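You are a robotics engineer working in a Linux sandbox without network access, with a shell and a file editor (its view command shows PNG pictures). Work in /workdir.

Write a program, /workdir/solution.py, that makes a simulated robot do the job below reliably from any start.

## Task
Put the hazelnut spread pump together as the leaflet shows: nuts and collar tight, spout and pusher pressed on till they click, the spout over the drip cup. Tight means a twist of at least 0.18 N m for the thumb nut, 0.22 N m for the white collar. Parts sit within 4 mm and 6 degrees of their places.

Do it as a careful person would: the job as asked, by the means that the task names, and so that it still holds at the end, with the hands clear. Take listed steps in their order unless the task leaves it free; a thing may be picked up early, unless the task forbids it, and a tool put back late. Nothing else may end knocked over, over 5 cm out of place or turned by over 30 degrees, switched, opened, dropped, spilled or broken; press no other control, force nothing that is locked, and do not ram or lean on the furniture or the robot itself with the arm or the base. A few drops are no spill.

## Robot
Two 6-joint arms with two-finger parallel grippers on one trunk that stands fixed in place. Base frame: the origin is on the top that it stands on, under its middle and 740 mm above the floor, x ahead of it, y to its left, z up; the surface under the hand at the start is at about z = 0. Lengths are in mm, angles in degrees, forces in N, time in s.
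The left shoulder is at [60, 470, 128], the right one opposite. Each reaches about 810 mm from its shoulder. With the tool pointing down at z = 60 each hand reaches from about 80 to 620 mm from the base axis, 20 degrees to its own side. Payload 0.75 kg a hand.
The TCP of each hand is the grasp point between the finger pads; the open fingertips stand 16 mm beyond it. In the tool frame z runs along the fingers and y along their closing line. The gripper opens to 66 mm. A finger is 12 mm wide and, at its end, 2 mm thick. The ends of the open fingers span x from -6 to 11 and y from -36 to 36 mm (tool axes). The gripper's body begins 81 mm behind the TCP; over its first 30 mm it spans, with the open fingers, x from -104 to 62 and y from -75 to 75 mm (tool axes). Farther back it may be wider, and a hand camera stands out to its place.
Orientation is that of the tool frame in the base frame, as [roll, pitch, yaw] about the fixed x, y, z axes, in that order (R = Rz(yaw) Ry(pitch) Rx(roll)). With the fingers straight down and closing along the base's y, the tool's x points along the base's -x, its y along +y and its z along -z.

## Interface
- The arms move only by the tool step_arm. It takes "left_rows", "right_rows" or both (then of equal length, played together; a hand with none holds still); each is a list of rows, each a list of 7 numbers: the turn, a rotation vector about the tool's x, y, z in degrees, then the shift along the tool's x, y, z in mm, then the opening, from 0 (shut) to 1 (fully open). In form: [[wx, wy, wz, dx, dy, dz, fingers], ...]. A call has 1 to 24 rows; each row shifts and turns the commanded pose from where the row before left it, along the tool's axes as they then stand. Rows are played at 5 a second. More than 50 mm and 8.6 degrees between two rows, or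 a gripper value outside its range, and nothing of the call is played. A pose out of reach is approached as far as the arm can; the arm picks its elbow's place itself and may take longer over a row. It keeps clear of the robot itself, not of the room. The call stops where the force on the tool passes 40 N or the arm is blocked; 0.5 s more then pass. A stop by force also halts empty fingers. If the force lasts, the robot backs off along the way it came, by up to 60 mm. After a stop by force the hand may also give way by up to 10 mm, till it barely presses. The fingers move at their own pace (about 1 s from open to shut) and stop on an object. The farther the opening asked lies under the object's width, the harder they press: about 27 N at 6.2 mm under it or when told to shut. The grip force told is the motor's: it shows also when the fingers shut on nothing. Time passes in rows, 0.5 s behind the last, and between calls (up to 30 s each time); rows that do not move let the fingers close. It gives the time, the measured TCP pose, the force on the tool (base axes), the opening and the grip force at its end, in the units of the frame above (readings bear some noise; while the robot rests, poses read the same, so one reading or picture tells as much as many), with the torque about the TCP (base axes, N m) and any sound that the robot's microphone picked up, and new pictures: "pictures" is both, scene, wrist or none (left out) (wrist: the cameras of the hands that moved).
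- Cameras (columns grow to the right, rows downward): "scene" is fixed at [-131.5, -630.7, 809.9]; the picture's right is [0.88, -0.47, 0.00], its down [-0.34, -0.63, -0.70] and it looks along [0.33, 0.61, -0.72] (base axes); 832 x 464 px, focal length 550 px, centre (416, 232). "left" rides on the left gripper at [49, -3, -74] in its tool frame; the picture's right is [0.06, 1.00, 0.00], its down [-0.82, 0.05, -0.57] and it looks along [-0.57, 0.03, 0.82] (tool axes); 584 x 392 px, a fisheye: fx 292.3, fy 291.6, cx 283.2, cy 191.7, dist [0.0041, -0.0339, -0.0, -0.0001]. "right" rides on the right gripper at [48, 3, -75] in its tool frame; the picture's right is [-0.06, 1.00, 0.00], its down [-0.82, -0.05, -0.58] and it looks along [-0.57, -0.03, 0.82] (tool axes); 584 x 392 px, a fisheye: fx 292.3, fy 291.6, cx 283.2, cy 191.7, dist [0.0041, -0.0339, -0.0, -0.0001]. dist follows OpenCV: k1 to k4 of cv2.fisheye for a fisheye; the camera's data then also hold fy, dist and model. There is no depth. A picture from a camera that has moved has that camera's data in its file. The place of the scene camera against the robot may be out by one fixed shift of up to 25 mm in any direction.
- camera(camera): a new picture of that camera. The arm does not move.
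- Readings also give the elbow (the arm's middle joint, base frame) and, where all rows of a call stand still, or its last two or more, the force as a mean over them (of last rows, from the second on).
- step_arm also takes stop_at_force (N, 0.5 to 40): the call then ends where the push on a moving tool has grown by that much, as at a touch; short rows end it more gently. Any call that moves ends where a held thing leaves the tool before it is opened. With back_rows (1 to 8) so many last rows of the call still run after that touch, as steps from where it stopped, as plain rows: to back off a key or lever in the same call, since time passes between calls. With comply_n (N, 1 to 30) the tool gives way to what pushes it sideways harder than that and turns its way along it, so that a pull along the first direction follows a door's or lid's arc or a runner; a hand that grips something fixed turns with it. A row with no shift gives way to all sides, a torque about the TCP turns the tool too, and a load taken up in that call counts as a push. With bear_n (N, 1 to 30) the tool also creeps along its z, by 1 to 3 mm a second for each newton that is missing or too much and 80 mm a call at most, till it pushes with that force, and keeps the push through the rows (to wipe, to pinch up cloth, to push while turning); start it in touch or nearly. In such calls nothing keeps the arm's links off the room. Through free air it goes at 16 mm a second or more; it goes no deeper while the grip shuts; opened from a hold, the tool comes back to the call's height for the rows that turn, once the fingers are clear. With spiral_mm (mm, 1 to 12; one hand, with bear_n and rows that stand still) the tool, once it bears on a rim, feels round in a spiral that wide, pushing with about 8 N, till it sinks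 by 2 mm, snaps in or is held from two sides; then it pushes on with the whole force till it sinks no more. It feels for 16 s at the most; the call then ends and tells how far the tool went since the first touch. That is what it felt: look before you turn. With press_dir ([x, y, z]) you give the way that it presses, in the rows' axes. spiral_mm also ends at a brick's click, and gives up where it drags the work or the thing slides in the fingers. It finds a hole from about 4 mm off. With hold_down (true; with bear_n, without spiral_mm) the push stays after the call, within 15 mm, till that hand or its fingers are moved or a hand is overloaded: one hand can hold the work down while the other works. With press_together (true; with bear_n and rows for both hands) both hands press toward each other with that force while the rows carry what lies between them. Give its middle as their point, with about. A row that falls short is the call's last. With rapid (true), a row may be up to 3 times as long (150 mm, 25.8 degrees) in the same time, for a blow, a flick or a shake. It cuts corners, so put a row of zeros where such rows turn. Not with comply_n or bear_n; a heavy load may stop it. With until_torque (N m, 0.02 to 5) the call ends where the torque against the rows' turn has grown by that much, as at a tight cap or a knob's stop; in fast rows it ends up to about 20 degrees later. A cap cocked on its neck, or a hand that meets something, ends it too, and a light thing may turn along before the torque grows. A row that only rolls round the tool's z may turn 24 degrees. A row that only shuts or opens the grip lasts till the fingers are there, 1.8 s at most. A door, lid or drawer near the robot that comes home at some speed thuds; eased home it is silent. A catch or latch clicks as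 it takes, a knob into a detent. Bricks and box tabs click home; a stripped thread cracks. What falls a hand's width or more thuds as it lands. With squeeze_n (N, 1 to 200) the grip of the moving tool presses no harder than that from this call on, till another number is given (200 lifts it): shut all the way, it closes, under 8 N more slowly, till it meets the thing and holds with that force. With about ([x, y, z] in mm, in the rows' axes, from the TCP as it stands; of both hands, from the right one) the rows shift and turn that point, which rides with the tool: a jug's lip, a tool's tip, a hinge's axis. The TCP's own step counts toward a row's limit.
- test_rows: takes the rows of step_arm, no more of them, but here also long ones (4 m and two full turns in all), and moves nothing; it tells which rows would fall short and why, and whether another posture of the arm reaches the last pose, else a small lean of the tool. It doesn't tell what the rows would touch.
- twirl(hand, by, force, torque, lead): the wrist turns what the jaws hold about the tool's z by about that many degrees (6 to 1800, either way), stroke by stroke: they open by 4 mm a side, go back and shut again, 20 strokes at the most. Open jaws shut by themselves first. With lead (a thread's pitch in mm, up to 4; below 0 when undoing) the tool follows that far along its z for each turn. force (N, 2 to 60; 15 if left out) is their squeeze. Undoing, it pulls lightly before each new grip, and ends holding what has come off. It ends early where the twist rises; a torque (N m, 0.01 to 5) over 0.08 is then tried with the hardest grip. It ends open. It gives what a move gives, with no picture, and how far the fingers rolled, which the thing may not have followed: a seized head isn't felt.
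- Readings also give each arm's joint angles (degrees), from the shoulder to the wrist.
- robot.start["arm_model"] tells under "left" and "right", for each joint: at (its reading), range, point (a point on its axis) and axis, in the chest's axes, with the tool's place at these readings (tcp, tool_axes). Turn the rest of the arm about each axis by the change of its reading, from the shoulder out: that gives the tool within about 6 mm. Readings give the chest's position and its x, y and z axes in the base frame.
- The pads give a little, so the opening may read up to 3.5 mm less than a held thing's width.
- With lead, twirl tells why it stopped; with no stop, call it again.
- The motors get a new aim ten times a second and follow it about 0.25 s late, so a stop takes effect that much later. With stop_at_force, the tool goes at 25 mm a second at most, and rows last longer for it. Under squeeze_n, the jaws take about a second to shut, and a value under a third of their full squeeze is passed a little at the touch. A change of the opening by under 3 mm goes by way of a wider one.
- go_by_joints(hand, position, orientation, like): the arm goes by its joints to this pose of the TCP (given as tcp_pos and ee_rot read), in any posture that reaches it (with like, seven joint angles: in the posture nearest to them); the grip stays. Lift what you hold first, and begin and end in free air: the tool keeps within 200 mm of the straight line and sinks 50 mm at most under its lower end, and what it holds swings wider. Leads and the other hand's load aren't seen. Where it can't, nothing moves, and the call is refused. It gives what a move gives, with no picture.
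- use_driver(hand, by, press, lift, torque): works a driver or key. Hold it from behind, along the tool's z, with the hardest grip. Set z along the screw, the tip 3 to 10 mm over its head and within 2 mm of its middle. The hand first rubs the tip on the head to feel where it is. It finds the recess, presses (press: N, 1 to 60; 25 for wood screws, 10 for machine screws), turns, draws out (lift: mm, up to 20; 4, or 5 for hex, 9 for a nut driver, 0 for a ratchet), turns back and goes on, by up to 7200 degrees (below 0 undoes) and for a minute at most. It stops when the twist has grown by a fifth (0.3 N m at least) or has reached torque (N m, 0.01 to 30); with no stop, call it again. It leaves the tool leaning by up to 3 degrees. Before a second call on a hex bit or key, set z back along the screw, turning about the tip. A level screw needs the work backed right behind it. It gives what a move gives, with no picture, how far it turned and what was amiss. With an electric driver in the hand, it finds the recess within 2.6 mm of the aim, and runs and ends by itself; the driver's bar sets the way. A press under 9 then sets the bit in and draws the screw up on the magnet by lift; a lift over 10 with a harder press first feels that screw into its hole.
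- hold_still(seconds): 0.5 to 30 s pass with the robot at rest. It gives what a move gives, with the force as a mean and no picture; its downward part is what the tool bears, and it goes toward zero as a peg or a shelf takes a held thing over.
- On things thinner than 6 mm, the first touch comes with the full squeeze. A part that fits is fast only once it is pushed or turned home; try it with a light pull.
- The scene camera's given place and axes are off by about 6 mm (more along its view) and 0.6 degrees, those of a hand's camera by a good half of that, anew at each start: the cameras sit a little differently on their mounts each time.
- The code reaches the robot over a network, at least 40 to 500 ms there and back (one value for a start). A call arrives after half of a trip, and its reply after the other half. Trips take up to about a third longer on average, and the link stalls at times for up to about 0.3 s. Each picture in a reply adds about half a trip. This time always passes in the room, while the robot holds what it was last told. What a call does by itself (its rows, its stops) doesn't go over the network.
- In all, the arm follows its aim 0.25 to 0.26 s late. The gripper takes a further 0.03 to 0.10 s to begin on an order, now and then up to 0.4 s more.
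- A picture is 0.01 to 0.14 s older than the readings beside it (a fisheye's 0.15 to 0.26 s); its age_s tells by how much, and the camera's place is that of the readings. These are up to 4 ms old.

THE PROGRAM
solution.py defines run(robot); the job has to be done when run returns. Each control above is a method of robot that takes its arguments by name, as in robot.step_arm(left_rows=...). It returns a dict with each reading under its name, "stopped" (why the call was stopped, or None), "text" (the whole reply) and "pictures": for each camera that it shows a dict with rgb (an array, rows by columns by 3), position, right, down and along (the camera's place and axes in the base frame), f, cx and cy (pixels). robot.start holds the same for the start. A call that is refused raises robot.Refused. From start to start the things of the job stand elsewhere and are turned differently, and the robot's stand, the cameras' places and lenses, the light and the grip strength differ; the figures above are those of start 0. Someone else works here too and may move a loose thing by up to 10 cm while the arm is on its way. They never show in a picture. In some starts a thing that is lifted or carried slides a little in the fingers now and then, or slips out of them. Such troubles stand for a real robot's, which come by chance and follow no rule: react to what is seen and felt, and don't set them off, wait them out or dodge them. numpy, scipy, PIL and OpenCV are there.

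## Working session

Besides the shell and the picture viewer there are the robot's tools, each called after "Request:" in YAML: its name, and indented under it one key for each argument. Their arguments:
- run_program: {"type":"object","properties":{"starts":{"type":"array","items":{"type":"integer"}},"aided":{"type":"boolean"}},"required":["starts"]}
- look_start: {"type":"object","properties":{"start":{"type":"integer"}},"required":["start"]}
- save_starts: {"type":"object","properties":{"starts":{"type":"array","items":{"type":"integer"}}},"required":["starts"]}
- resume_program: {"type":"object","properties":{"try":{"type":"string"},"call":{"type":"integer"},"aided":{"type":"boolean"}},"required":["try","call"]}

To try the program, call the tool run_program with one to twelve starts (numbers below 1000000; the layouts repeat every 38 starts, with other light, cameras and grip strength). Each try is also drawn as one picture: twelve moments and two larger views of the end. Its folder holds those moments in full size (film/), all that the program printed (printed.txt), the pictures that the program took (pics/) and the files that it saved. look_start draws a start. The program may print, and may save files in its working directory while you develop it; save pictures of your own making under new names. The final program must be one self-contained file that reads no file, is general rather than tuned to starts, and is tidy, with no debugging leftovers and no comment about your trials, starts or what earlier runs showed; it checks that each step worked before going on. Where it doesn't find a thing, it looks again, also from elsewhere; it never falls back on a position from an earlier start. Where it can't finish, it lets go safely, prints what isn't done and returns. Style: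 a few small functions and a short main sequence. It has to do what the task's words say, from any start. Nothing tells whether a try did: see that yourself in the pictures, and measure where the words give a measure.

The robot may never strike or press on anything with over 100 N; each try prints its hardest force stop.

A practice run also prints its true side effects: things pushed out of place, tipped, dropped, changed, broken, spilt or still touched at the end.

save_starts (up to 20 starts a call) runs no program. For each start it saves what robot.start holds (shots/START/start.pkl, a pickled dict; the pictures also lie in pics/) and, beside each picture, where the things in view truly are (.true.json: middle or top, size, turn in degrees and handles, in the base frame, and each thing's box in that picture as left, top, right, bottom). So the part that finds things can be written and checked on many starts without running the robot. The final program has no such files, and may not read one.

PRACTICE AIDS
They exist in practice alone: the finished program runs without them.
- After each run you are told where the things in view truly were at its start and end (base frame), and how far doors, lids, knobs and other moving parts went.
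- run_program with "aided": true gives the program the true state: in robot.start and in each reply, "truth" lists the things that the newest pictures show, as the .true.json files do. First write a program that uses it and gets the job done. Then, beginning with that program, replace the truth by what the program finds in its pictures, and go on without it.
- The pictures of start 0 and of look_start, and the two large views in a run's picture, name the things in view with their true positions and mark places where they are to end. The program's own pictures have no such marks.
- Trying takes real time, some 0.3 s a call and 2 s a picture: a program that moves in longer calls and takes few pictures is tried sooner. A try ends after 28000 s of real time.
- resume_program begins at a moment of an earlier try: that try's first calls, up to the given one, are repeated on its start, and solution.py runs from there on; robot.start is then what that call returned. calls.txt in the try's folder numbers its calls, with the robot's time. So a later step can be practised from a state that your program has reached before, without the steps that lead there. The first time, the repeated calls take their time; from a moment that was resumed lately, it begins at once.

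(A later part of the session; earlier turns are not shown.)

Request:
run_program:
  starts: [0,1,2,3,4,6,15,37,10,29,8,25]
  aided: true

```text
start 0: the program ran to its end; ended at 773 s after 537 calls; force stops 4, the hardest at 42 N; side effects: sp spout is still touched; picture: runs/028_start0/film.png
truly, at the start (base frame, mm): pump housing middle [352.0, 30.0, 64.0], turned -84.0 degrees; yellow liner middle [389.0, 216.0, 47.0], turned 101.0 degrees; pump cover middle [110.0, 141.0, 12.0], turned 17.0 degrees; white barrel middle [154.0, 4.0, 61.0], turned -124.0 degrees; valve ball middle [326.0, -314.0, 35.0], turned -96.0 degrees; return spring middle [254.0, -417.0, 35.0], turned 163.0 degrees; blue piston middle [153.0, -173.0, 46.0], turned 83.0 degrees; red portion ring middle [-21.0, -202.0, 8.0], turned -115.0 degrees; drip cup middle [341.0, 355.0, 9.0], turned 121.0 degrees; thumb nut middle [211.0, 311.0, 8.0], turned -92.0 degrees; thumb nut middle [125.0, 263.0, 8.0], turned -43.0 degrees; white collar middle [159.0, -344.0, 14.0], turned 118.0 degrees; steel spout middle [531.0, -95.0, 18.0], turned 166.0 degrees; brown pusher middle [165.0, -243.0, 11.0], turned -156.0 degrees; draining block middle [336.0, -221.0, 14.0], turned -96.0 degrees; pump leaflet middle [589.0, 315.0, 133.0], turned -90.0 degrees
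truly, at the end (base frame, mm): pump housing middle [352.0, 30.0, 64.0], turned -84.0 degrees; yellow liner middle [389.0, 216.0, 47.0], turned 101.0 degrees; pump cover middle [389.0, 34.0, 119.0], turned 96.0 degrees; white barrel middle [389.0, 33.0, 84.0], turned -99.0 degrees; blue piston middle [522.0, -138.0, 47.0], turned 3.0 degrees; red portion ring middle [518.0, -135.0, 28.0], turned 67.0 degrees; drip cup middle [341.0, 355.0, 9.0], turned 121.0 degrees; thumb nut middle [211.0, 311.0, 8.0], turned -92.0 degrees; thumb nut middle [125.0, 263.0, 8.0], turned -43.0 degrees; white collar middle [159.0, -344.0, 14.0], turned 118.0 degrees; steel spout middle [549.0, -102.0, 100.0], turned 161.0 degrees; brown pusher middle [165.0, -243.0, 11.0], turned -156.0 degrees; draining block middle [336.0, -221.0, 14.0], turned -96.0 degrees
collar: the hand does not come to rest at its place
collar: the hand does not come to rest at its place
spout: stopped in row 3 (right hand): the force on the tool passed its limit at 40 N (the readings are from after the stop); the commanded pose is now the measured one
spout: stopped in row 3 (right hand): the force on the tool passed its limit at 40 N (the readings are from after the stop); the commanded pose is now the measured one
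cove 81 | barr 74 | ball 53 | spri 58 | pist 64 | coll FAIL 180 | port 62 | spou FAIL 96 | CRASH end(steps, still)
    ~~~~~~~~~^^^^^^^^^^^^^^
  File "/workdir/src/e_hand.py", line 98, in send
    raise Trouble(why)
<run_path>.Trouble: stopped in row 9 (right hand): the force on the tool passed its limit at 42 N (the readings are from after the stop); the commanded pose is now the measured one
 | sim 773 real 2205 cpu 153 rss 317

start 1: the program ran to its end; ended at 316 s after 189 calls; force stops 0; side effects: none; picture: runs/028_start1/film.png
truly, at the start (base frame, mm): pump housing middle [354.0, 126.0, 64.0], turned 77.0 degrees; yellow liner middle [256.0, 331.0, 47.0], turned -93.0 degrees; pump cover middle [21.0, 195.0, 12.0], turned -161.0 degrees; white barrel middle [451.0, -199.0, 61.0], turned 163.0 degrees; valve ball middle [345.0, -273.0, 35.0], turned -90.0 degrees; return spring middle [180.0, 63.0, 35.0], turned -126.0 degrees; blue piston middle [492.0, -303.0, 46.0], turned 116.0 degrees; red portion ring middle [367.0, -392.0, 8.0], turned 145.0 degrees; drip cup middle [376.0, 455.0, 9.0], turned 160.0 degrees; thumb nut middle [432.0, 323.0, 8.0], turned -121.0 degrees; thumb nut middle [209.0, 443.0, 8.0], turned 176.0 degrees; white collar middle [199.0, -363.0, 14.0], turned 30.0 degrees; steel spout middle [198.0, -152.0, 18.0], turned -118.0 degrees; brown pusher middle [238.0, -234.0, 11.0], turned -14.0 degrees; draining block middle [345.0, -180.0, 14.0], turned -90.0 degrees; pump leaflet middle [589.0, 365.0, 133.0], turned -90.0 degrees
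truly, at the end (base frame, mm): pump housing middle [354.0, 126.0, 64.0], turned 77.0 degrees; yellow liner middle [256.0, 331.0, 47.0], turned -93.0 degrees; pump cover middle [317.0, 134.0, 119.0], turned -103.0 degrees; white barrel middle [451.0, -199.0, 61.0], turned 163.0 degrees; valve ball middle [345.0, -273.0, 35.0], turned -90.0 degrees; return spring middle [180.0, 63.0, 35.0], turned -126.0 degrees; blue piston middle [492.0, -303.0, 46.0], turned 116.0 degrees; red portion ring middle [367.0, -392.0, 8.0], turned 145.0 degrees; drip cup middle [376.0, 455.0, 9.0], turned 160.0 degrees; thumb nut middle [432.0, 323.0, 8.0], turned -121.0 degrees; thumb nut middle [209.0, 443.0, 8.0], turned 176.0 degrees; white collar middle [199.0, -363.0, 14.0], turned 30.0 degrees; steel spout middle [198.0, -152.0, 18.0], turned -118.0 degrees; brown pusher middle [238.0, -234.0, 11.0], turned -14.0 degrees; draining block middle [345.0, -180.0, 14.0], turned -90.0 degrees; pump leaflet middle [589.0, 365.0, 133.0], turned -90.0 degrees
barrel: the pump is not where it was
barrel: the pump is not where it was
cove 84 | barr FAIL 131 | sim 316 real 1200 cpu 129 rss 316

start 2: the program ran to its end; ended at 891 s after 512 calls; force stops 4, the hardest at 57 N; side effects: sp spout is still touched; picture: runs/028_start2/film.png
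truly, at the start (base frame, mm): pump housing middle [324.0, 15.0, 64.0], turned -89.0 degrees; yellow liner middle [444.0, 211.0, 47.0], turned -85.0 degrees; pump cover middle [99.0, 187.0, 12.0], turned -159.0 degrees; white barrel middle [494.0, -301.0, 61.0], turned -43.0 degrees; valve ball middle [496.0, -195.0, 35.0], turned -108.0 degrees; return spring middle [187.0, 21.0, 35.0], turned -159.0 degrees; blue piston middle [419.0, -170.0, 46.0], turned 146.0 degrees; red portion ring middle [299.0, -410.0, 8.0], turned 76.0 degrees; drip cup middle [410.0, 448.0, 9.0], turned 134.0 degrees; thumb nut middle [351.0, 168.0, 8.0], turned -176.0 degrees; thumb nut middle [170.0, 343.0, 8.0], turned 153.0 degrees; white collar middle [366.0, -389.0, 14.0], turned -174.0 degrees; steel spout middle [170.0, -233.0, 18.0], turned -160.0 degrees; brown pusher middle [257.0, -252.0, 11.0], turned 177.0 degrees; draining block middle [525.0, -107.0, 14.0], turned -108.0 degrees; pump leaflet middle [636.0, 352.0, 133.0], turned -89.0 degrees
truly, at the end (base frame, mm): pump housing middle [324.0, 15.0, 64.0], turned -89.0 degrees; yellow liner middle [444.0, 211.0, 47.0], turned -85.0 degrees; pump cover middle [191.0, -268.0, 97.0], turned -179.0 degrees; blue piston middle [195.0, -269.0, 122.0], turned 85.0 degrees; red portion ring middle [197.0, -269.0, 134.0], turned 28.0 degrees; drip cup middle [410.0, 448.0, 9.0], turned 134.0 degrees; thumb nut middle [351.0, 168.0, 8.0], turned -176.0 degrees; thumb nut middle [170.0, 343.0, 8.0], turned 153.0 degrees; white collar middle [193.0, -268.0, 113.0], turned 123.0 degrees; steel spout middle [192.0, -222.0, 175.0], turned -167.0 degrees; brown pusher middle [257.0, -252.0, 11.0], turned 177.0 degrees; draining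 block middle [525.0, -107.0, 14.0], turned -108.0 degrees
spout: the spout does not click
spout: stopped in row 6 (right hand): the force on the tool passed its limit at 43 N (the readings are from after the stop); the commanded pose is now the measured one
cove 96 | barr 97 | ball 59 | spri 87 | pist 84 | coll 177 | port 71 | spou FAIL 111 | CRASH end(steps, still)
    ~~~~~~~~~^^^^^^^^^^^^^^
  File "/workdir/src/e_hand.py", line 98, in send
    raise Trouble(why)
<run_path>.Trouble: stopped in row 6 (right hand): the force on the tool passed its limit at 41 N (the readings are from after the stop); the commanded pose is now the measured one
 | sim 891 real 2516 cpu 146 rss 317

start 3: the program ran to its end; ended at 300 s after 162 calls; force stops 0; side effects: none; picture: runs/028_start3/film.png
truly, at the start (base frame, mm): pump housing middle [164.0, -59.0, 64.0], turned 179.0 degrees; yellow liner middle [352.0, 112.0, 47.0], turned -148.0 degrees; pump cover middle [104.0, 160.0, 12.0], turned -127.0 degrees; white barrel middle [324.0, -50.0, 61.0], turned -50.0 degrees; valve ball middle [345.0, -423.0, 35.0], turned -90.0 degrees; return spring middle [485.0, -359.0, 35.0], turned -136.0 degrees; blue piston middle [390.0, 4.0, 46.0], turned 91.0 degrees; red portion ring middle [189.0, -512.0, 8.0], turned -62.0 degrees; drip cup middle [191.0, 340.0, 9.0], turned 135.0 degrees; thumb nut middle [235.0, 241.0, 8.0], turned 81.0 degrees; thumb nut middle [300.0, 249.0, 8.0], turned -73.0 degrees; white collar middle [257.0, -237.0, 14.0], turned 129.0 degrees; steel spout middle [132.0, -254.0, 18.0], turned -91.0 degrees; brown pusher middle [176.0, -366.0, 11.0], turned 127.0 degrees; draining block middle [345.0, -330.0, 14.0], turned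 -90.0 degrees; pump leaflet middle [589.0, 215.0, 133.0], turned -90.0 degrees
truly, at the end (base frame, mm): pump housing middle [164.0, -59.0, 64.0], turned 179.0 degrees; yellow liner middle [352.0, 112.0, 47.0], turned -148.0 degrees; pump cover middle [104.0, 161.0, 12.0], turned -127.0 degrees; white barrel middle [324.0, -50.0, 61.0], turned -50.0 degrees; valve ball middle [345.0, -423.0, 35.0], turned -90.0 degrees; return spring middle [485.0, -359.0, 35.0], turned -136.0 degrees; blue piston middle [390.0, 4.0, 46.0], turned 91.0 degrees; red portion ring middle [189.0, -512.0, 8.0], turned -62.0 degrees; drip cup middle [191.0, 340.0, 9.0], turned 135.0 degrees; thumb nut middle [235.0, 241.0, 8.0], turned 81.0 degrees; thumb nut middle [300.0, 249.0, 8.0], turned -73.0 degrees; white collar middle [257.0, -237.0, 14.0], turned 129.0 degrees; steel spout middle [132.0, -254.0, 18.0], turned -91.0 degrees; brown pusher middle [176.0, -366.0, 11.0], turned 127.0 degrees; draining block middle [345.0, -330.0, 14.0], turned -90.0 degrees
cover: the cover is not where it was
cover: the cover is not where it was
cove FAIL 190 | sim 300 real 1176 cpu 136 rss 317

start 4: the program ran to its end; ended at 561 s after 324 calls; force stops 0; side effects: none; picture: runs/028_start4/film.png
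truly, at the start (base frame, mm): pump housing middle [353.0, -25.0, 64.0], turned -90.0 degrees; yellow liner middle [409.0, 229.0, 47.0], turned -99.0 degrees; pump cover middle [191.0, 295.0, 12.0], turned -63.0 degrees; white barrel middle [513.0, -119.0, 61.0], turned -71.0 degrees; valve ball middle [418.0, -353.0, 35.0], turned -83.0 degrees; return spring middle [218.0, -419.0, 35.0], turned 115.0 degrees; blue piston middle [578.0, -151.0, 46.0], turned 44.0 degrees; red portion ring middle [292.0, -225.0, 8.0], turned -141.0 degrees; drip cup middle [444.0, 352.0, 9.0], turned 38.0 degrees; thumb nut middle [460.0, 103.0, 8.0], turned 153.0 degrees; thumb nut middle [330.0, 430.0, 8.0], turned -91.0 degrees; white collar middle [527.0, 18.0, 14.0], turned -119.0 degrees; steel spout middle [133.0, -58.0, 18.0], turned 60.0 degrees; brown pusher middle [219.0, -297.0, 11.0], turned 144.0 degrees; draining block middle [406.0, -261.0, 14.0], turned -83.0 degrees; pump leaflet middle [649.0, 310.0, 133.0], turned -96.0 degrees
truly, at the end (base frame, mm): pump housing middle [353.0, -25.0, 64.0], turned -90.0 degrees; yellow liner middle [409.0, 229.0, 47.0], turned -99.0 degrees; pump cover middle [390.0, -25.0, 119.0], turned -89.0 degrees; white barrel middle [513.0, -119.0, 61.0], turned -71.0 degrees; valve ball middle [418.0, -353.0, 35.0], turned -83.0 degrees; return spring middle [218.0, -419.0, 35.0], turned 115.0 degrees; blue piston middle [578.0, -151.0, 46.0], turned 44.0 degrees; red portion ring middle [292.0, -225.0, 8.0], turned -141.0 degrees; drip cup middle [444.0, 352.0, 9.0], turned 38.0 degrees; thumb nut middle [460.0, 103.0, 8.0], turned 153.0 degrees; thumb nut middle [330.0, 430.0, 8.0], turned -91.0 degrees; white collar middle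 [527.0, 18.0, 14.0], turned -119.0 degrees; steel spout middle [133.0, -58.0, 18.0], turned 60.0 degrees; brown pusher middle [219.0, -297.0, 11.0], turned 144.0 degrees; draining block middle [406.0, -261.0, 14.0], turned -83.0 degrees
cover: the cover does not go in
barrel: the barrel is not where it was
barrel: the barrel is not where it was
cove 296 | barr FAIL 160 | sim 561 real 1752 cpu 172 rss 316

start 6: the program ran to its end; ended at 1052 s after 563 calls; force stops 0; side effects: none; picture: runs/028_start6/film.png
truly, at the start (base frame, mm): pump housing middle [368.0, -40.0, 64.0], turned -83.0 degrees; yellow liner middle [450.0, 154.0, 47.0], turned -109.0 degrees; pump cover middle [141.0, 195.0, 12.0], turned 81.0 degrees; white barrel middle [589.0, 13.0, 61.0], turned -105.0 degrees; valve ball middle [497.0, -386.0, 35.0], turned -95.0 degrees; return spring middle [309.0, -410.0, 35.0], turned -103.0 degrees; blue piston middle [119.0, -95.0, 46.0], turned -120.0 degrees; red portion ring middle [150.0, -370.0, 8.0], turned -48.0 degrees; drip cup middle [292.0, 344.0, 9.0], turned -78.0 degrees; thumb nut middle [164.0, 326.0, 8.0], turned 126.0 degrees; thumb nut middle [424.0, 334.0, 8.0], turned -23.0 degrees; white collar middle [382.0, -284.0, 14.0], turned 90.0 degrees; steel spout middle [604.0, -88.0, 18.0], turned 147.0 degrees; brown pusher middle [186.0, -65.0, 11.0], turned 96.0 degrees; draining block middle [506.0, -294.0, 14.0], turned -95.0 degrees; pump leaflet middle [668.0, 313.0, 133.0], turned -92.0 degrees
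truly, at the end (base frame, mm): pump housing middle [368.0, -40.0, 64.0], turned -83.0 degrees; yellow liner middle [450.0, 154.0, 47.0], turned -109.0 degrees; pump cover middle [405.0, -36.0, 119.0], turned 96.0 degrees; white barrel middle [405.0, -36.0, 84.0], turned -117.0 degrees; blue piston middle [405.0, -36.0, 145.0], turned -143.0 degrees; red portion ring middle [405.0, -37.0, 157.0], turned 167.0 degrees; drip cup middle [292.0, 344.0, 9.0], turned -78.0 degrees; thumb nut middle [164.0, 326.0, 8.0], turned 126.0 degrees; thumb nut middle [424.0, 334.0, 8.0], turned -23.0 degrees; white collar middle [405.0, -36.0, 135.0], turned 100.0 degrees; steel spout middle [572.0, -20.0, 18.0], turned 127.0 degrees; brown pusher middle [186.0, -65.0, 11.0], turned 96.0 degrees; draining block middle [506.0, -294.0, 14.0], turned -96.0 degrees
portion ring: the hand does not come to rest at its place
spout: the spout is not where it was
cove 104 | barr 89 | ball 87 | spri 77 | pist 71 | coll 160 | port 254 | TIME UP | sim 1052 real 2591 cpu 155 rss 317

start 15: the program ran to its end; ended at 323 s after 185 calls; force stops 0; side effects: none; picture: runs/028_start15/film.png
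truly, at the start (base frame, mm): pump housing middle [340.0, 109.0, 64.0], turned -89.0 degrees; yellow liner middle [464.0, 469.0, 47.0], turned -4.0 degrees; pump cover middle [208.0, 304.0, 12.0], turned -165.0 degrees; white barrel middle [362.0, -227.0, 61.0], turned -28.0 degrees; valve ball middle [482.0, -277.0, 35.0], turned -100.0 degrees; return spring middle [361.0, -72.0, 35.0], turned 14.0 degrees; blue piston middle [271.0, -98.0, 46.0], turned -152.0 degrees; red portion ring middle [399.0, -17.0, 8.0], turned 56.0 degrees; drip cup middle [267.0, 554.0, 9.0], turned -45.0 degrees; thumb nut middle [462.0, 277.0, 8.0], turned -126.0 degrees; thumb nut middle [357.0, 320.0, 8.0], turned 145.0 degrees; white collar middle [113.0, -50.0, 14.0], turned 50.0 degrees; steel spout middle [521.0, 50.0, 18.0], turned 55.0 degrees; brown pusher middle [112.0, -296.0, 11.0], turned -34.0 degrees; draining block middle [499.0, -185.0, 14.0], turned -100.0 degrees
truly, at the end (base frame, mm): pump housing middle [340.0, 109.0, 64.0], turned -89.0 degrees; yellow liner middle [464.0, 469.0, 47.0], turned -4.0 degrees; pump cover middle [378.0, 111.0, 119.0], turned -89.0 degrees; white barrel middle [362.0, -227.0, 61.0], turned -28.0 degrees; valve ball middle [482.0, -277.0, 35.0], turned -100.0 degrees; return spring middle [361.0, -72.0, 35.0], turned 14.0 degrees; blue piston middle [271.0, -98.0, 46.0], turned -152.0 degrees; red portion ring middle [399.0, -17.0, 8.0], turned 56.0 degrees; drip cup middle [267.0, 554.0, 9.0], turned -45.0 degrees; thumb nut middle [462.0, 277.0, 8.0], turned -126.0 degrees; thumb nut middle [357.0, 320.0, 8.0], turned 145.0 degrees; white collar middle [113.0, -50.0, 14.0], turned 50.0 degrees; steel spout middle [521.0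, 50.0, 18.0], turned 55.0 degrees; brown pusher middle [112.0, -296.0, 11.0], turned -34.0 degrees
barrel: the pump is not where it was
barrel: the pump is not where it was
cove 84 | barr FAIL 133 | sim 322 real 1194 cpu 127 rss 316

start 37: the program ran to its end; ended at 535 s after 334 calls; force stops 0; side effects: none; picture: runs/028_start37/film.png
truly, at the start (base frame, mm): pump housing middle [243.0, 28.0, 64.0], turned -139.0 degrees; yellow liner middle [492.0, 9.0, 47.0], turned 166.0 degrees; pump cover middle [146.0, 284.0, 12.0], turned 166.0 degrees; white barrel middle [369.0, -156.0, 61.0], turned -172.0 degrees; valve ball middle [452.0, -305.0, 35.0], turned -90.0 degrees; return spring middle [333.0, 209.0, 35.0], turned -137.0 degrees; blue piston middle [559.0, -310.0, 10.0], turned 103.0 degrees; red portion ring middle [202.0, -156.0, 8.0], turned 77.0 degrees; drip cup middle [213.0, 509.0, 9.0], turned 19.0 degrees; thumb nut middle [466.0, 226.0, 8.0], turned 176.0 degrees; thumb nut middle [444.0, 409.0, 8.0], turned -62.0 degrees; white collar middle [635.0, -74.0, 14.0], turned -59.0 degrees; steel spout middle [349.0, -347.0, 18.0], turned 51.0 degrees; brown pusher middle [294.0, -189.0, 11.0], turned -166.0 degrees; draining block middle [452.0, -212.0, 14.0], turned -90.0 degrees
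truly, at the end (base frame, mm): pump housing middle [243.0, 28.0, 64.0], turned -139.0 degrees; yellow liner middle [492.0, 9.0, 47.0], turned 166.0 degrees; pump cover middle [268.0, 0.0, 119.0], turned -139.0 degrees; white barrel middle [268.0, 0.0, 84.0], turned -153.0 degrees; blue piston middle [559.0, -310.0, 10.0], turned 103.0 degrees; red portion ring middle [202.0, -156.0, 8.0], turned 77.0 degrees; drip cup middle [213.0, 509.0, 9.0], turned 19.0 degrees; thumb nut middle [466.0, 226.0, 8.0], turned 176.0 degrees; thumb nut middle [444.0, 409.0, 8.0], turned -62.0 degrees; white collar middle [635.0, -74.0, 14.0], turned -59.0 degrees; steel spout middle [349.0, -347.0, 18.0], turned 51.0 degrees; brown pusher middle [294.0, -189.0, 11.0], turned -166.0 degrees
piston: the pump is not where it was
piston: the pump is not where it was
cove 87 | barr 84 | ball 42 | spri 72 | pist FAIL 149 | sim 535 real 1682 cpu 163 rss 317

start 10: the program ran to its end; ended at 951 s after 556 calls; force stops 2, the hardest at 40 N; side effects: sp barrel is still touched; picture: runs/028_start10/film.png
truly, at the start (base frame, mm): pump housing middle [463.0, 84.0, 64.0], turned -87.0 degrees; yellow liner middle [493.0, 271.0, 47.0], turned 83.0 degrees; pump cover middle [146.0, 184.0, 12.0], turned -20.0 degrees; white barrel middle [300.0, 78.0, 61.0], turned -23.0 degrees; valve ball middle [449.0, -290.0, 35.0], turned -90.0 degrees; return spring middle [324.0, -5.0, 35.0], turned 130.0 degrees; blue piston middle [331.0, -70.0, 46.0], turned 71.0 degrees; red portion ring middle [180.0, -294.0, 8.0], turned -104.0 degrees; drip cup middle [332.0, 522.0, 9.0], turned -163.0 degrees; thumb nut middle [186.0, 391.0, 8.0], turned -107.0 degrees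; thumb nut middle [457.0, 376.0, 8.0], turned -131.0 degrees; white collar middle [127.0, -106.0, 14.0], turned -121.0 degrees; steel spout middle [627.0, -188.0, 18.0], turned 21.0 degrees; brown pusher middle [225.0, -99.0, 11.0], turned 139.0 degrees; draining block middle [449.0, -197.0, 14.0], turned -90.0 degrees; pump leaflet middle [685.0, 331.0, 133.0], turned -91.0 degrees
truly, at the end (base frame, mm): pump housing middle [464.0, 87.0, 64.0], turned -88.0 degrees; yellow liner middle [493.0, 271.0, 47.0], turned 83.0 degrees; pump cover middle [502.0, 88.0, 119.0], turned 92.0 degrees; white barrel middle [504.0, 87.0, 193.0], turned -1.0 degrees; valve ball middle [449.0, -290.0, 35.0], turned -90.0 degrees; return spring middle [324.0, -5.0, 35.0], turned 130.0 degrees; blue piston middle [331.0, -70.0, 46.0], turned 71.0 degrees; red portion ring middle [180.0, -294.0, 8.0], turned -104.0 degrees; drip cup middle [338.0, 521.0, 9.0], turned -164.0 degrees; thumb nut middle [186.0, 391.0, 8.0], turned -107.0 degrees; thumb nut middle [499.0, 160.0, 121.0], turned -132.0 degrees; white collar middle [127.0, -106.0, 14.0], turned -121.0 degrees; steel spout middle [627.0, -188.0, 18.0], turned 21.0 degrees; brown pusher middle [225.0, -99.0, 11.0], turned 139.0 degrees; pump leaflet middle [685.0, 331.0, 133.0], turned -91.0 degrees; draining block middle [449.0, -197.0, 14.0], turned -90.0 degrees
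drip cup: stopped in row 3 (left hand): the force on the tool passed its limit at 40 N (the readings are from after the stop); the commanded pose is now the measured one
drip cup: stopped in row 3 (left hand): the force on the tool passed its limit at 40 N (the readings are from after the stop); the commanded pose is now the measured one
liner: the liner is not where it was
liner: the liner is not where it was
thumb nut: the thumb nut is not where it was
thumb nut: the thumb nut is not where it was
drip FAIL 218 | line FAIL 152 | cove 57 | thum FAIL 150 | thum 211 | TIME UP | sim 951 real 2413 cpu 206 rss 317

start 29: the program ran to its end; ended at 951 s after 501 calls; force stops 0; side effects: sp cover is still touched; sp nut0 is still touched; picture: runs/028_start29/film.png
truly, at the start (base frame, mm): pump housing middle [445.0, 95.0, 64.0], turned -79.0 degrees; yellow liner middle [419.0, 326.0, 47.0], turned -6.0 degrees; pump cover middle [205.0, 286.0, 12.0], turned -64.0 degrees; white barrel middle [135.0, -213.0, 61.0], turned 134.0 degrees; valve ball middle [443.0, -296.0, 35.0], turned -91.0 degrees; return spring middle [660.0, -94.0, 35.0], turned 66.0 degrees; blue piston middle [574.0, -163.0, 46.0], turned 58.0 degrees; red portion ring middle [267.0, -326.0, 8.0], turned -150.0 degrees; drip cup middle [422.0, 473.0, 9.0], turned 64.0 degrees; thumb nut middle [305.0, 575.0, 8.0], turned 63.0 degrees; thumb nut middle [293.0, 457.0, 8.0], turned 8.0 degrees; white collar middle [305.0, -77.0, 14.0], turned 21.0 degrees; steel spout middle [358.0, -210.0, 18.0], turned -2.0 degrees; brown pusher middle [169.0, 102.0, 11.0], turned -136.0 degrees; draining block middle [444.0, -203.0, 14.0], turned -91.0 degrees
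truly, at the end (base frame, mm): pump housing middle [445.0, 95.0, 64.0], turned -79.0 degrees; yellow liner middle [482.0, 102.0, 60.0], turned -64.0 degrees; pump cover middle [481.0, 102.0, 119.0], turned -79.0 degrees; white barrel middle [135.0, -213.0, 61.0], turned 134.0 degrees; valve ball middle [443.0, -296.0, 35.0], turned -91.0 degrees; return spring middle [660.0, -94.0, 35.0], turned 66.0 degrees; blue piston middle [574.0, -163.0, 46.0], turned 58.0 degrees; red portion ring middle [267.0, -326.0, 8.0], turned -150.0 degrees; drip cup middle [382.0, 83.0, 16.0], turned -79.0 degrees; thumb nut middle [494.0, 31.0, 122.0], turned -161.0 degrees; thumb nut middle [293.0, 457.0, 8.0], turned 8.0 degrees; white collar middle [305.0, -77.0, 14.0], turned 21.0 degrees; steel spout middle [358.0, -210.0, 18.0], turned -2.0 degrees; brown pusher middle [169.0, 102.0, 11.0], turned -136.0 degrees; draining block middle [444.0, -203.0, 14.0], turned -91.0 degrees; pump leaflet middle [686.0, 378.0, 133.0], turned -90.0 degrees
drip 120 | line 106 | cove 69 | TIME UP | sim 951 real 2548 cpu 127 rss 316

start 8: the program ran to its end; ended at 950 s after 557 calls; force stops 0; side effects: none; picture: runs/028_start8/film.png
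truly, at the start (base frame, mm): pump housing middle [353.0, -25.0, 64.0], turned -90.0 degrees; yellow liner middle [581.0, -12.0, 47.0], turned -87.0 degrees; pump cover middle [312.0, 265.0, 12.0], turned -113.0 degrees; white barrel middle [187.0, -77.0, 61.0], turned -98.0 degrees; valve ball middle [340.0, -351.0, 35.0], turned -115.0 degrees; return spring middle [561.0, -235.0, 35.0], turned 93.0 degrees; blue piston middle [554.0, -329.0, 46.0], turned 169.0 degrees; red portion ring middle [266.0, 114.0, 8.0], turned 40.0 degrees; drip cup middle [474.0, 278.0, 9.0], turned -147.0 degrees; thumb nut middle [376.0, 408.0, 8.0], turned 174.0 degrees; thumb nut middle [454.0, 104.0, 8.0], turned 14.0 degrees; white collar middle [181.0, -342.0, 14.0], turned -96.0 degrees; steel spout middle [578.0, -137.0, 18.0], turned 65.0 degrees; brown pusher middle [332.0, -441.0, 11.0], turned -10.0 degrees; draining block middle [379.0, -267.0, 14.0], turned -115.0 degrees; pump leaflet middle [689.0, 265.0, 133.0], turned -90.0 degrees
truly, at the end (base frame, mm): pump housing middle [353.0, -25.0, 64.0], turned -90.0 degrees; yellow liner middle [392.0, -25.0, 60.0], turned -58.0 degrees; pump cover middle [390.0, -25.0, 119.0], turned -90.0 degrees; white barrel middle [187.0, -77.0, 61.0], turned -98.0 degrees; valve ball middle [340.0, -351.0, 35.0], turned -115.0 degrees; return spring middle [561.0, -235.0, 35.0], turned 93.0 degrees; blue piston middle [554.0, -329.0, 46.0], turned 169.0 degrees; red portion ring middle [266.0, 114.0, 8.0], turned 40.0 degrees; drip cup middle [289.0, -25.0, 16.0], turned 90.0 degrees; thumb nut middle [390.0, 47.0, 125.0], turned -23.0 degrees; thumb nut middle [390.0, -97.0, 121.0], turned -11.0 degrees; white collar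 middle [181.0, -342.0, 14.0], turned -96.0 degrees; steel spout middle [578.0, -137.0, 18.0], turned 65.0 degrees; brown pusher middle [332.0, -441.0, 11.0], turned -10.0 degrees; draining block middle [379.0, -267.0, 14.0], turned -115.0 degrees; pump leaflet middle [689.0, 265.0, 133.0], turned -90.0 degrees
thumb nut: the thumb nut does not go in
drip 89 | line 91 | cove 68 | thum 470 | TIME UP | sim 950 real 2517 cpu 163 rss 317

start 25: the program ran to its end; ended at 951 s after 529 calls; force stops 0; side effects: none; picture: runs/028_start25/film.png
truly, at the start (base frame, mm): pump housing middle [403.0, -58.0, 64.0], turned -2.0 degrees; yellow liner middle [436.0, 300.0, 47.0], turned 153.0 degrees; pump cover middle [249.0, 160.0, 12.0], turned -94.0 degrees; white barrel middle [379.0, 143.0, 61.0], turned -177.0 degrees; valve ball middle [399.0, -467.0, 35.0], turned -69.0 degrees; return spring middle [209.0, -402.0, 35.0], turned 153.0 degrees; blue piston middle [355.0, -223.0, 46.0], turned -74.0 degrees; red portion ring middle [271.0, -162.0, 8.0], turned 89.0 degrees; drip cup middle [77.0, 105.0, 9.0], turned 30.0 degrees; thumb nut middle [161.0, 314.0, 8.0], turned -17.0 degrees; thumb nut middle [327.0, 403.0, 8.0], turned 94.0 degrees; white collar middle [516.0, -316.0, 14.0], turned -133.0 degrees; steel spout middle [179.0, -186.0, 18.0], turned -77.0 degrees; brown pusher middle [43.0, -248.0, 11.0], turned 97.0 degrees; draining block middle [366.0, -380.0, 14.0], turned -69.0 degrees; pump leaflet middle [626.0, 139.0, 133.0], turned -90.0 degrees
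truly, at the end (base frame, mm): pump housing middle [403.0, -58.0, 64.0], turned -2.0 degrees; yellow liner middle [404.0, -22.0, 60.0], turned 155.0 degrees; pump cover middle [405.0, -21.0, 119.0], turned 178.0 degrees; white barrel middle [379.0, 143.0, 61.0], turned -177.0 degrees; valve ball middle [399.0, -467.0, 35.0], turned -69.0 degrees; return spring middle [209.0, -402.0, 35.0], turned 153.0 degrees; blue piston middle [355.0, -223.0, 46.0], turned -74.0 degrees; red portion ring middle [271.0, -162.0, 8.0], turned 89.0 degrees; drip cup middle [400.0, -123.0, 16.0], turned -2.0 degrees; thumb nut middle [161.0, 314.0, 8.0], turned -17.0 degrees; thumb nut middle [476.0, -23.0, 121.0], turned 20.0 degrees; white collar middle [516.0, -316.0, 14.0], turned -133.0 degrees; steel spout middle [179.0, -186.0, 18.0], turned -77.0 degrees; brown pusher middle [43.0, -248.0, 11.0], turned 97.0 degrees; draining block middle [366.0, -380.0, 14.0], turned -69.0 degrees
thumb nut: stopped in row 14 (left hand): the arm was blocked (upper arm on something outside); the commanded pose is now the measured one
drip 100 | line 84 | cove 67 | thum 562 | TIME UP | sim 951 real 2650 cpu 126 rss 316
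```

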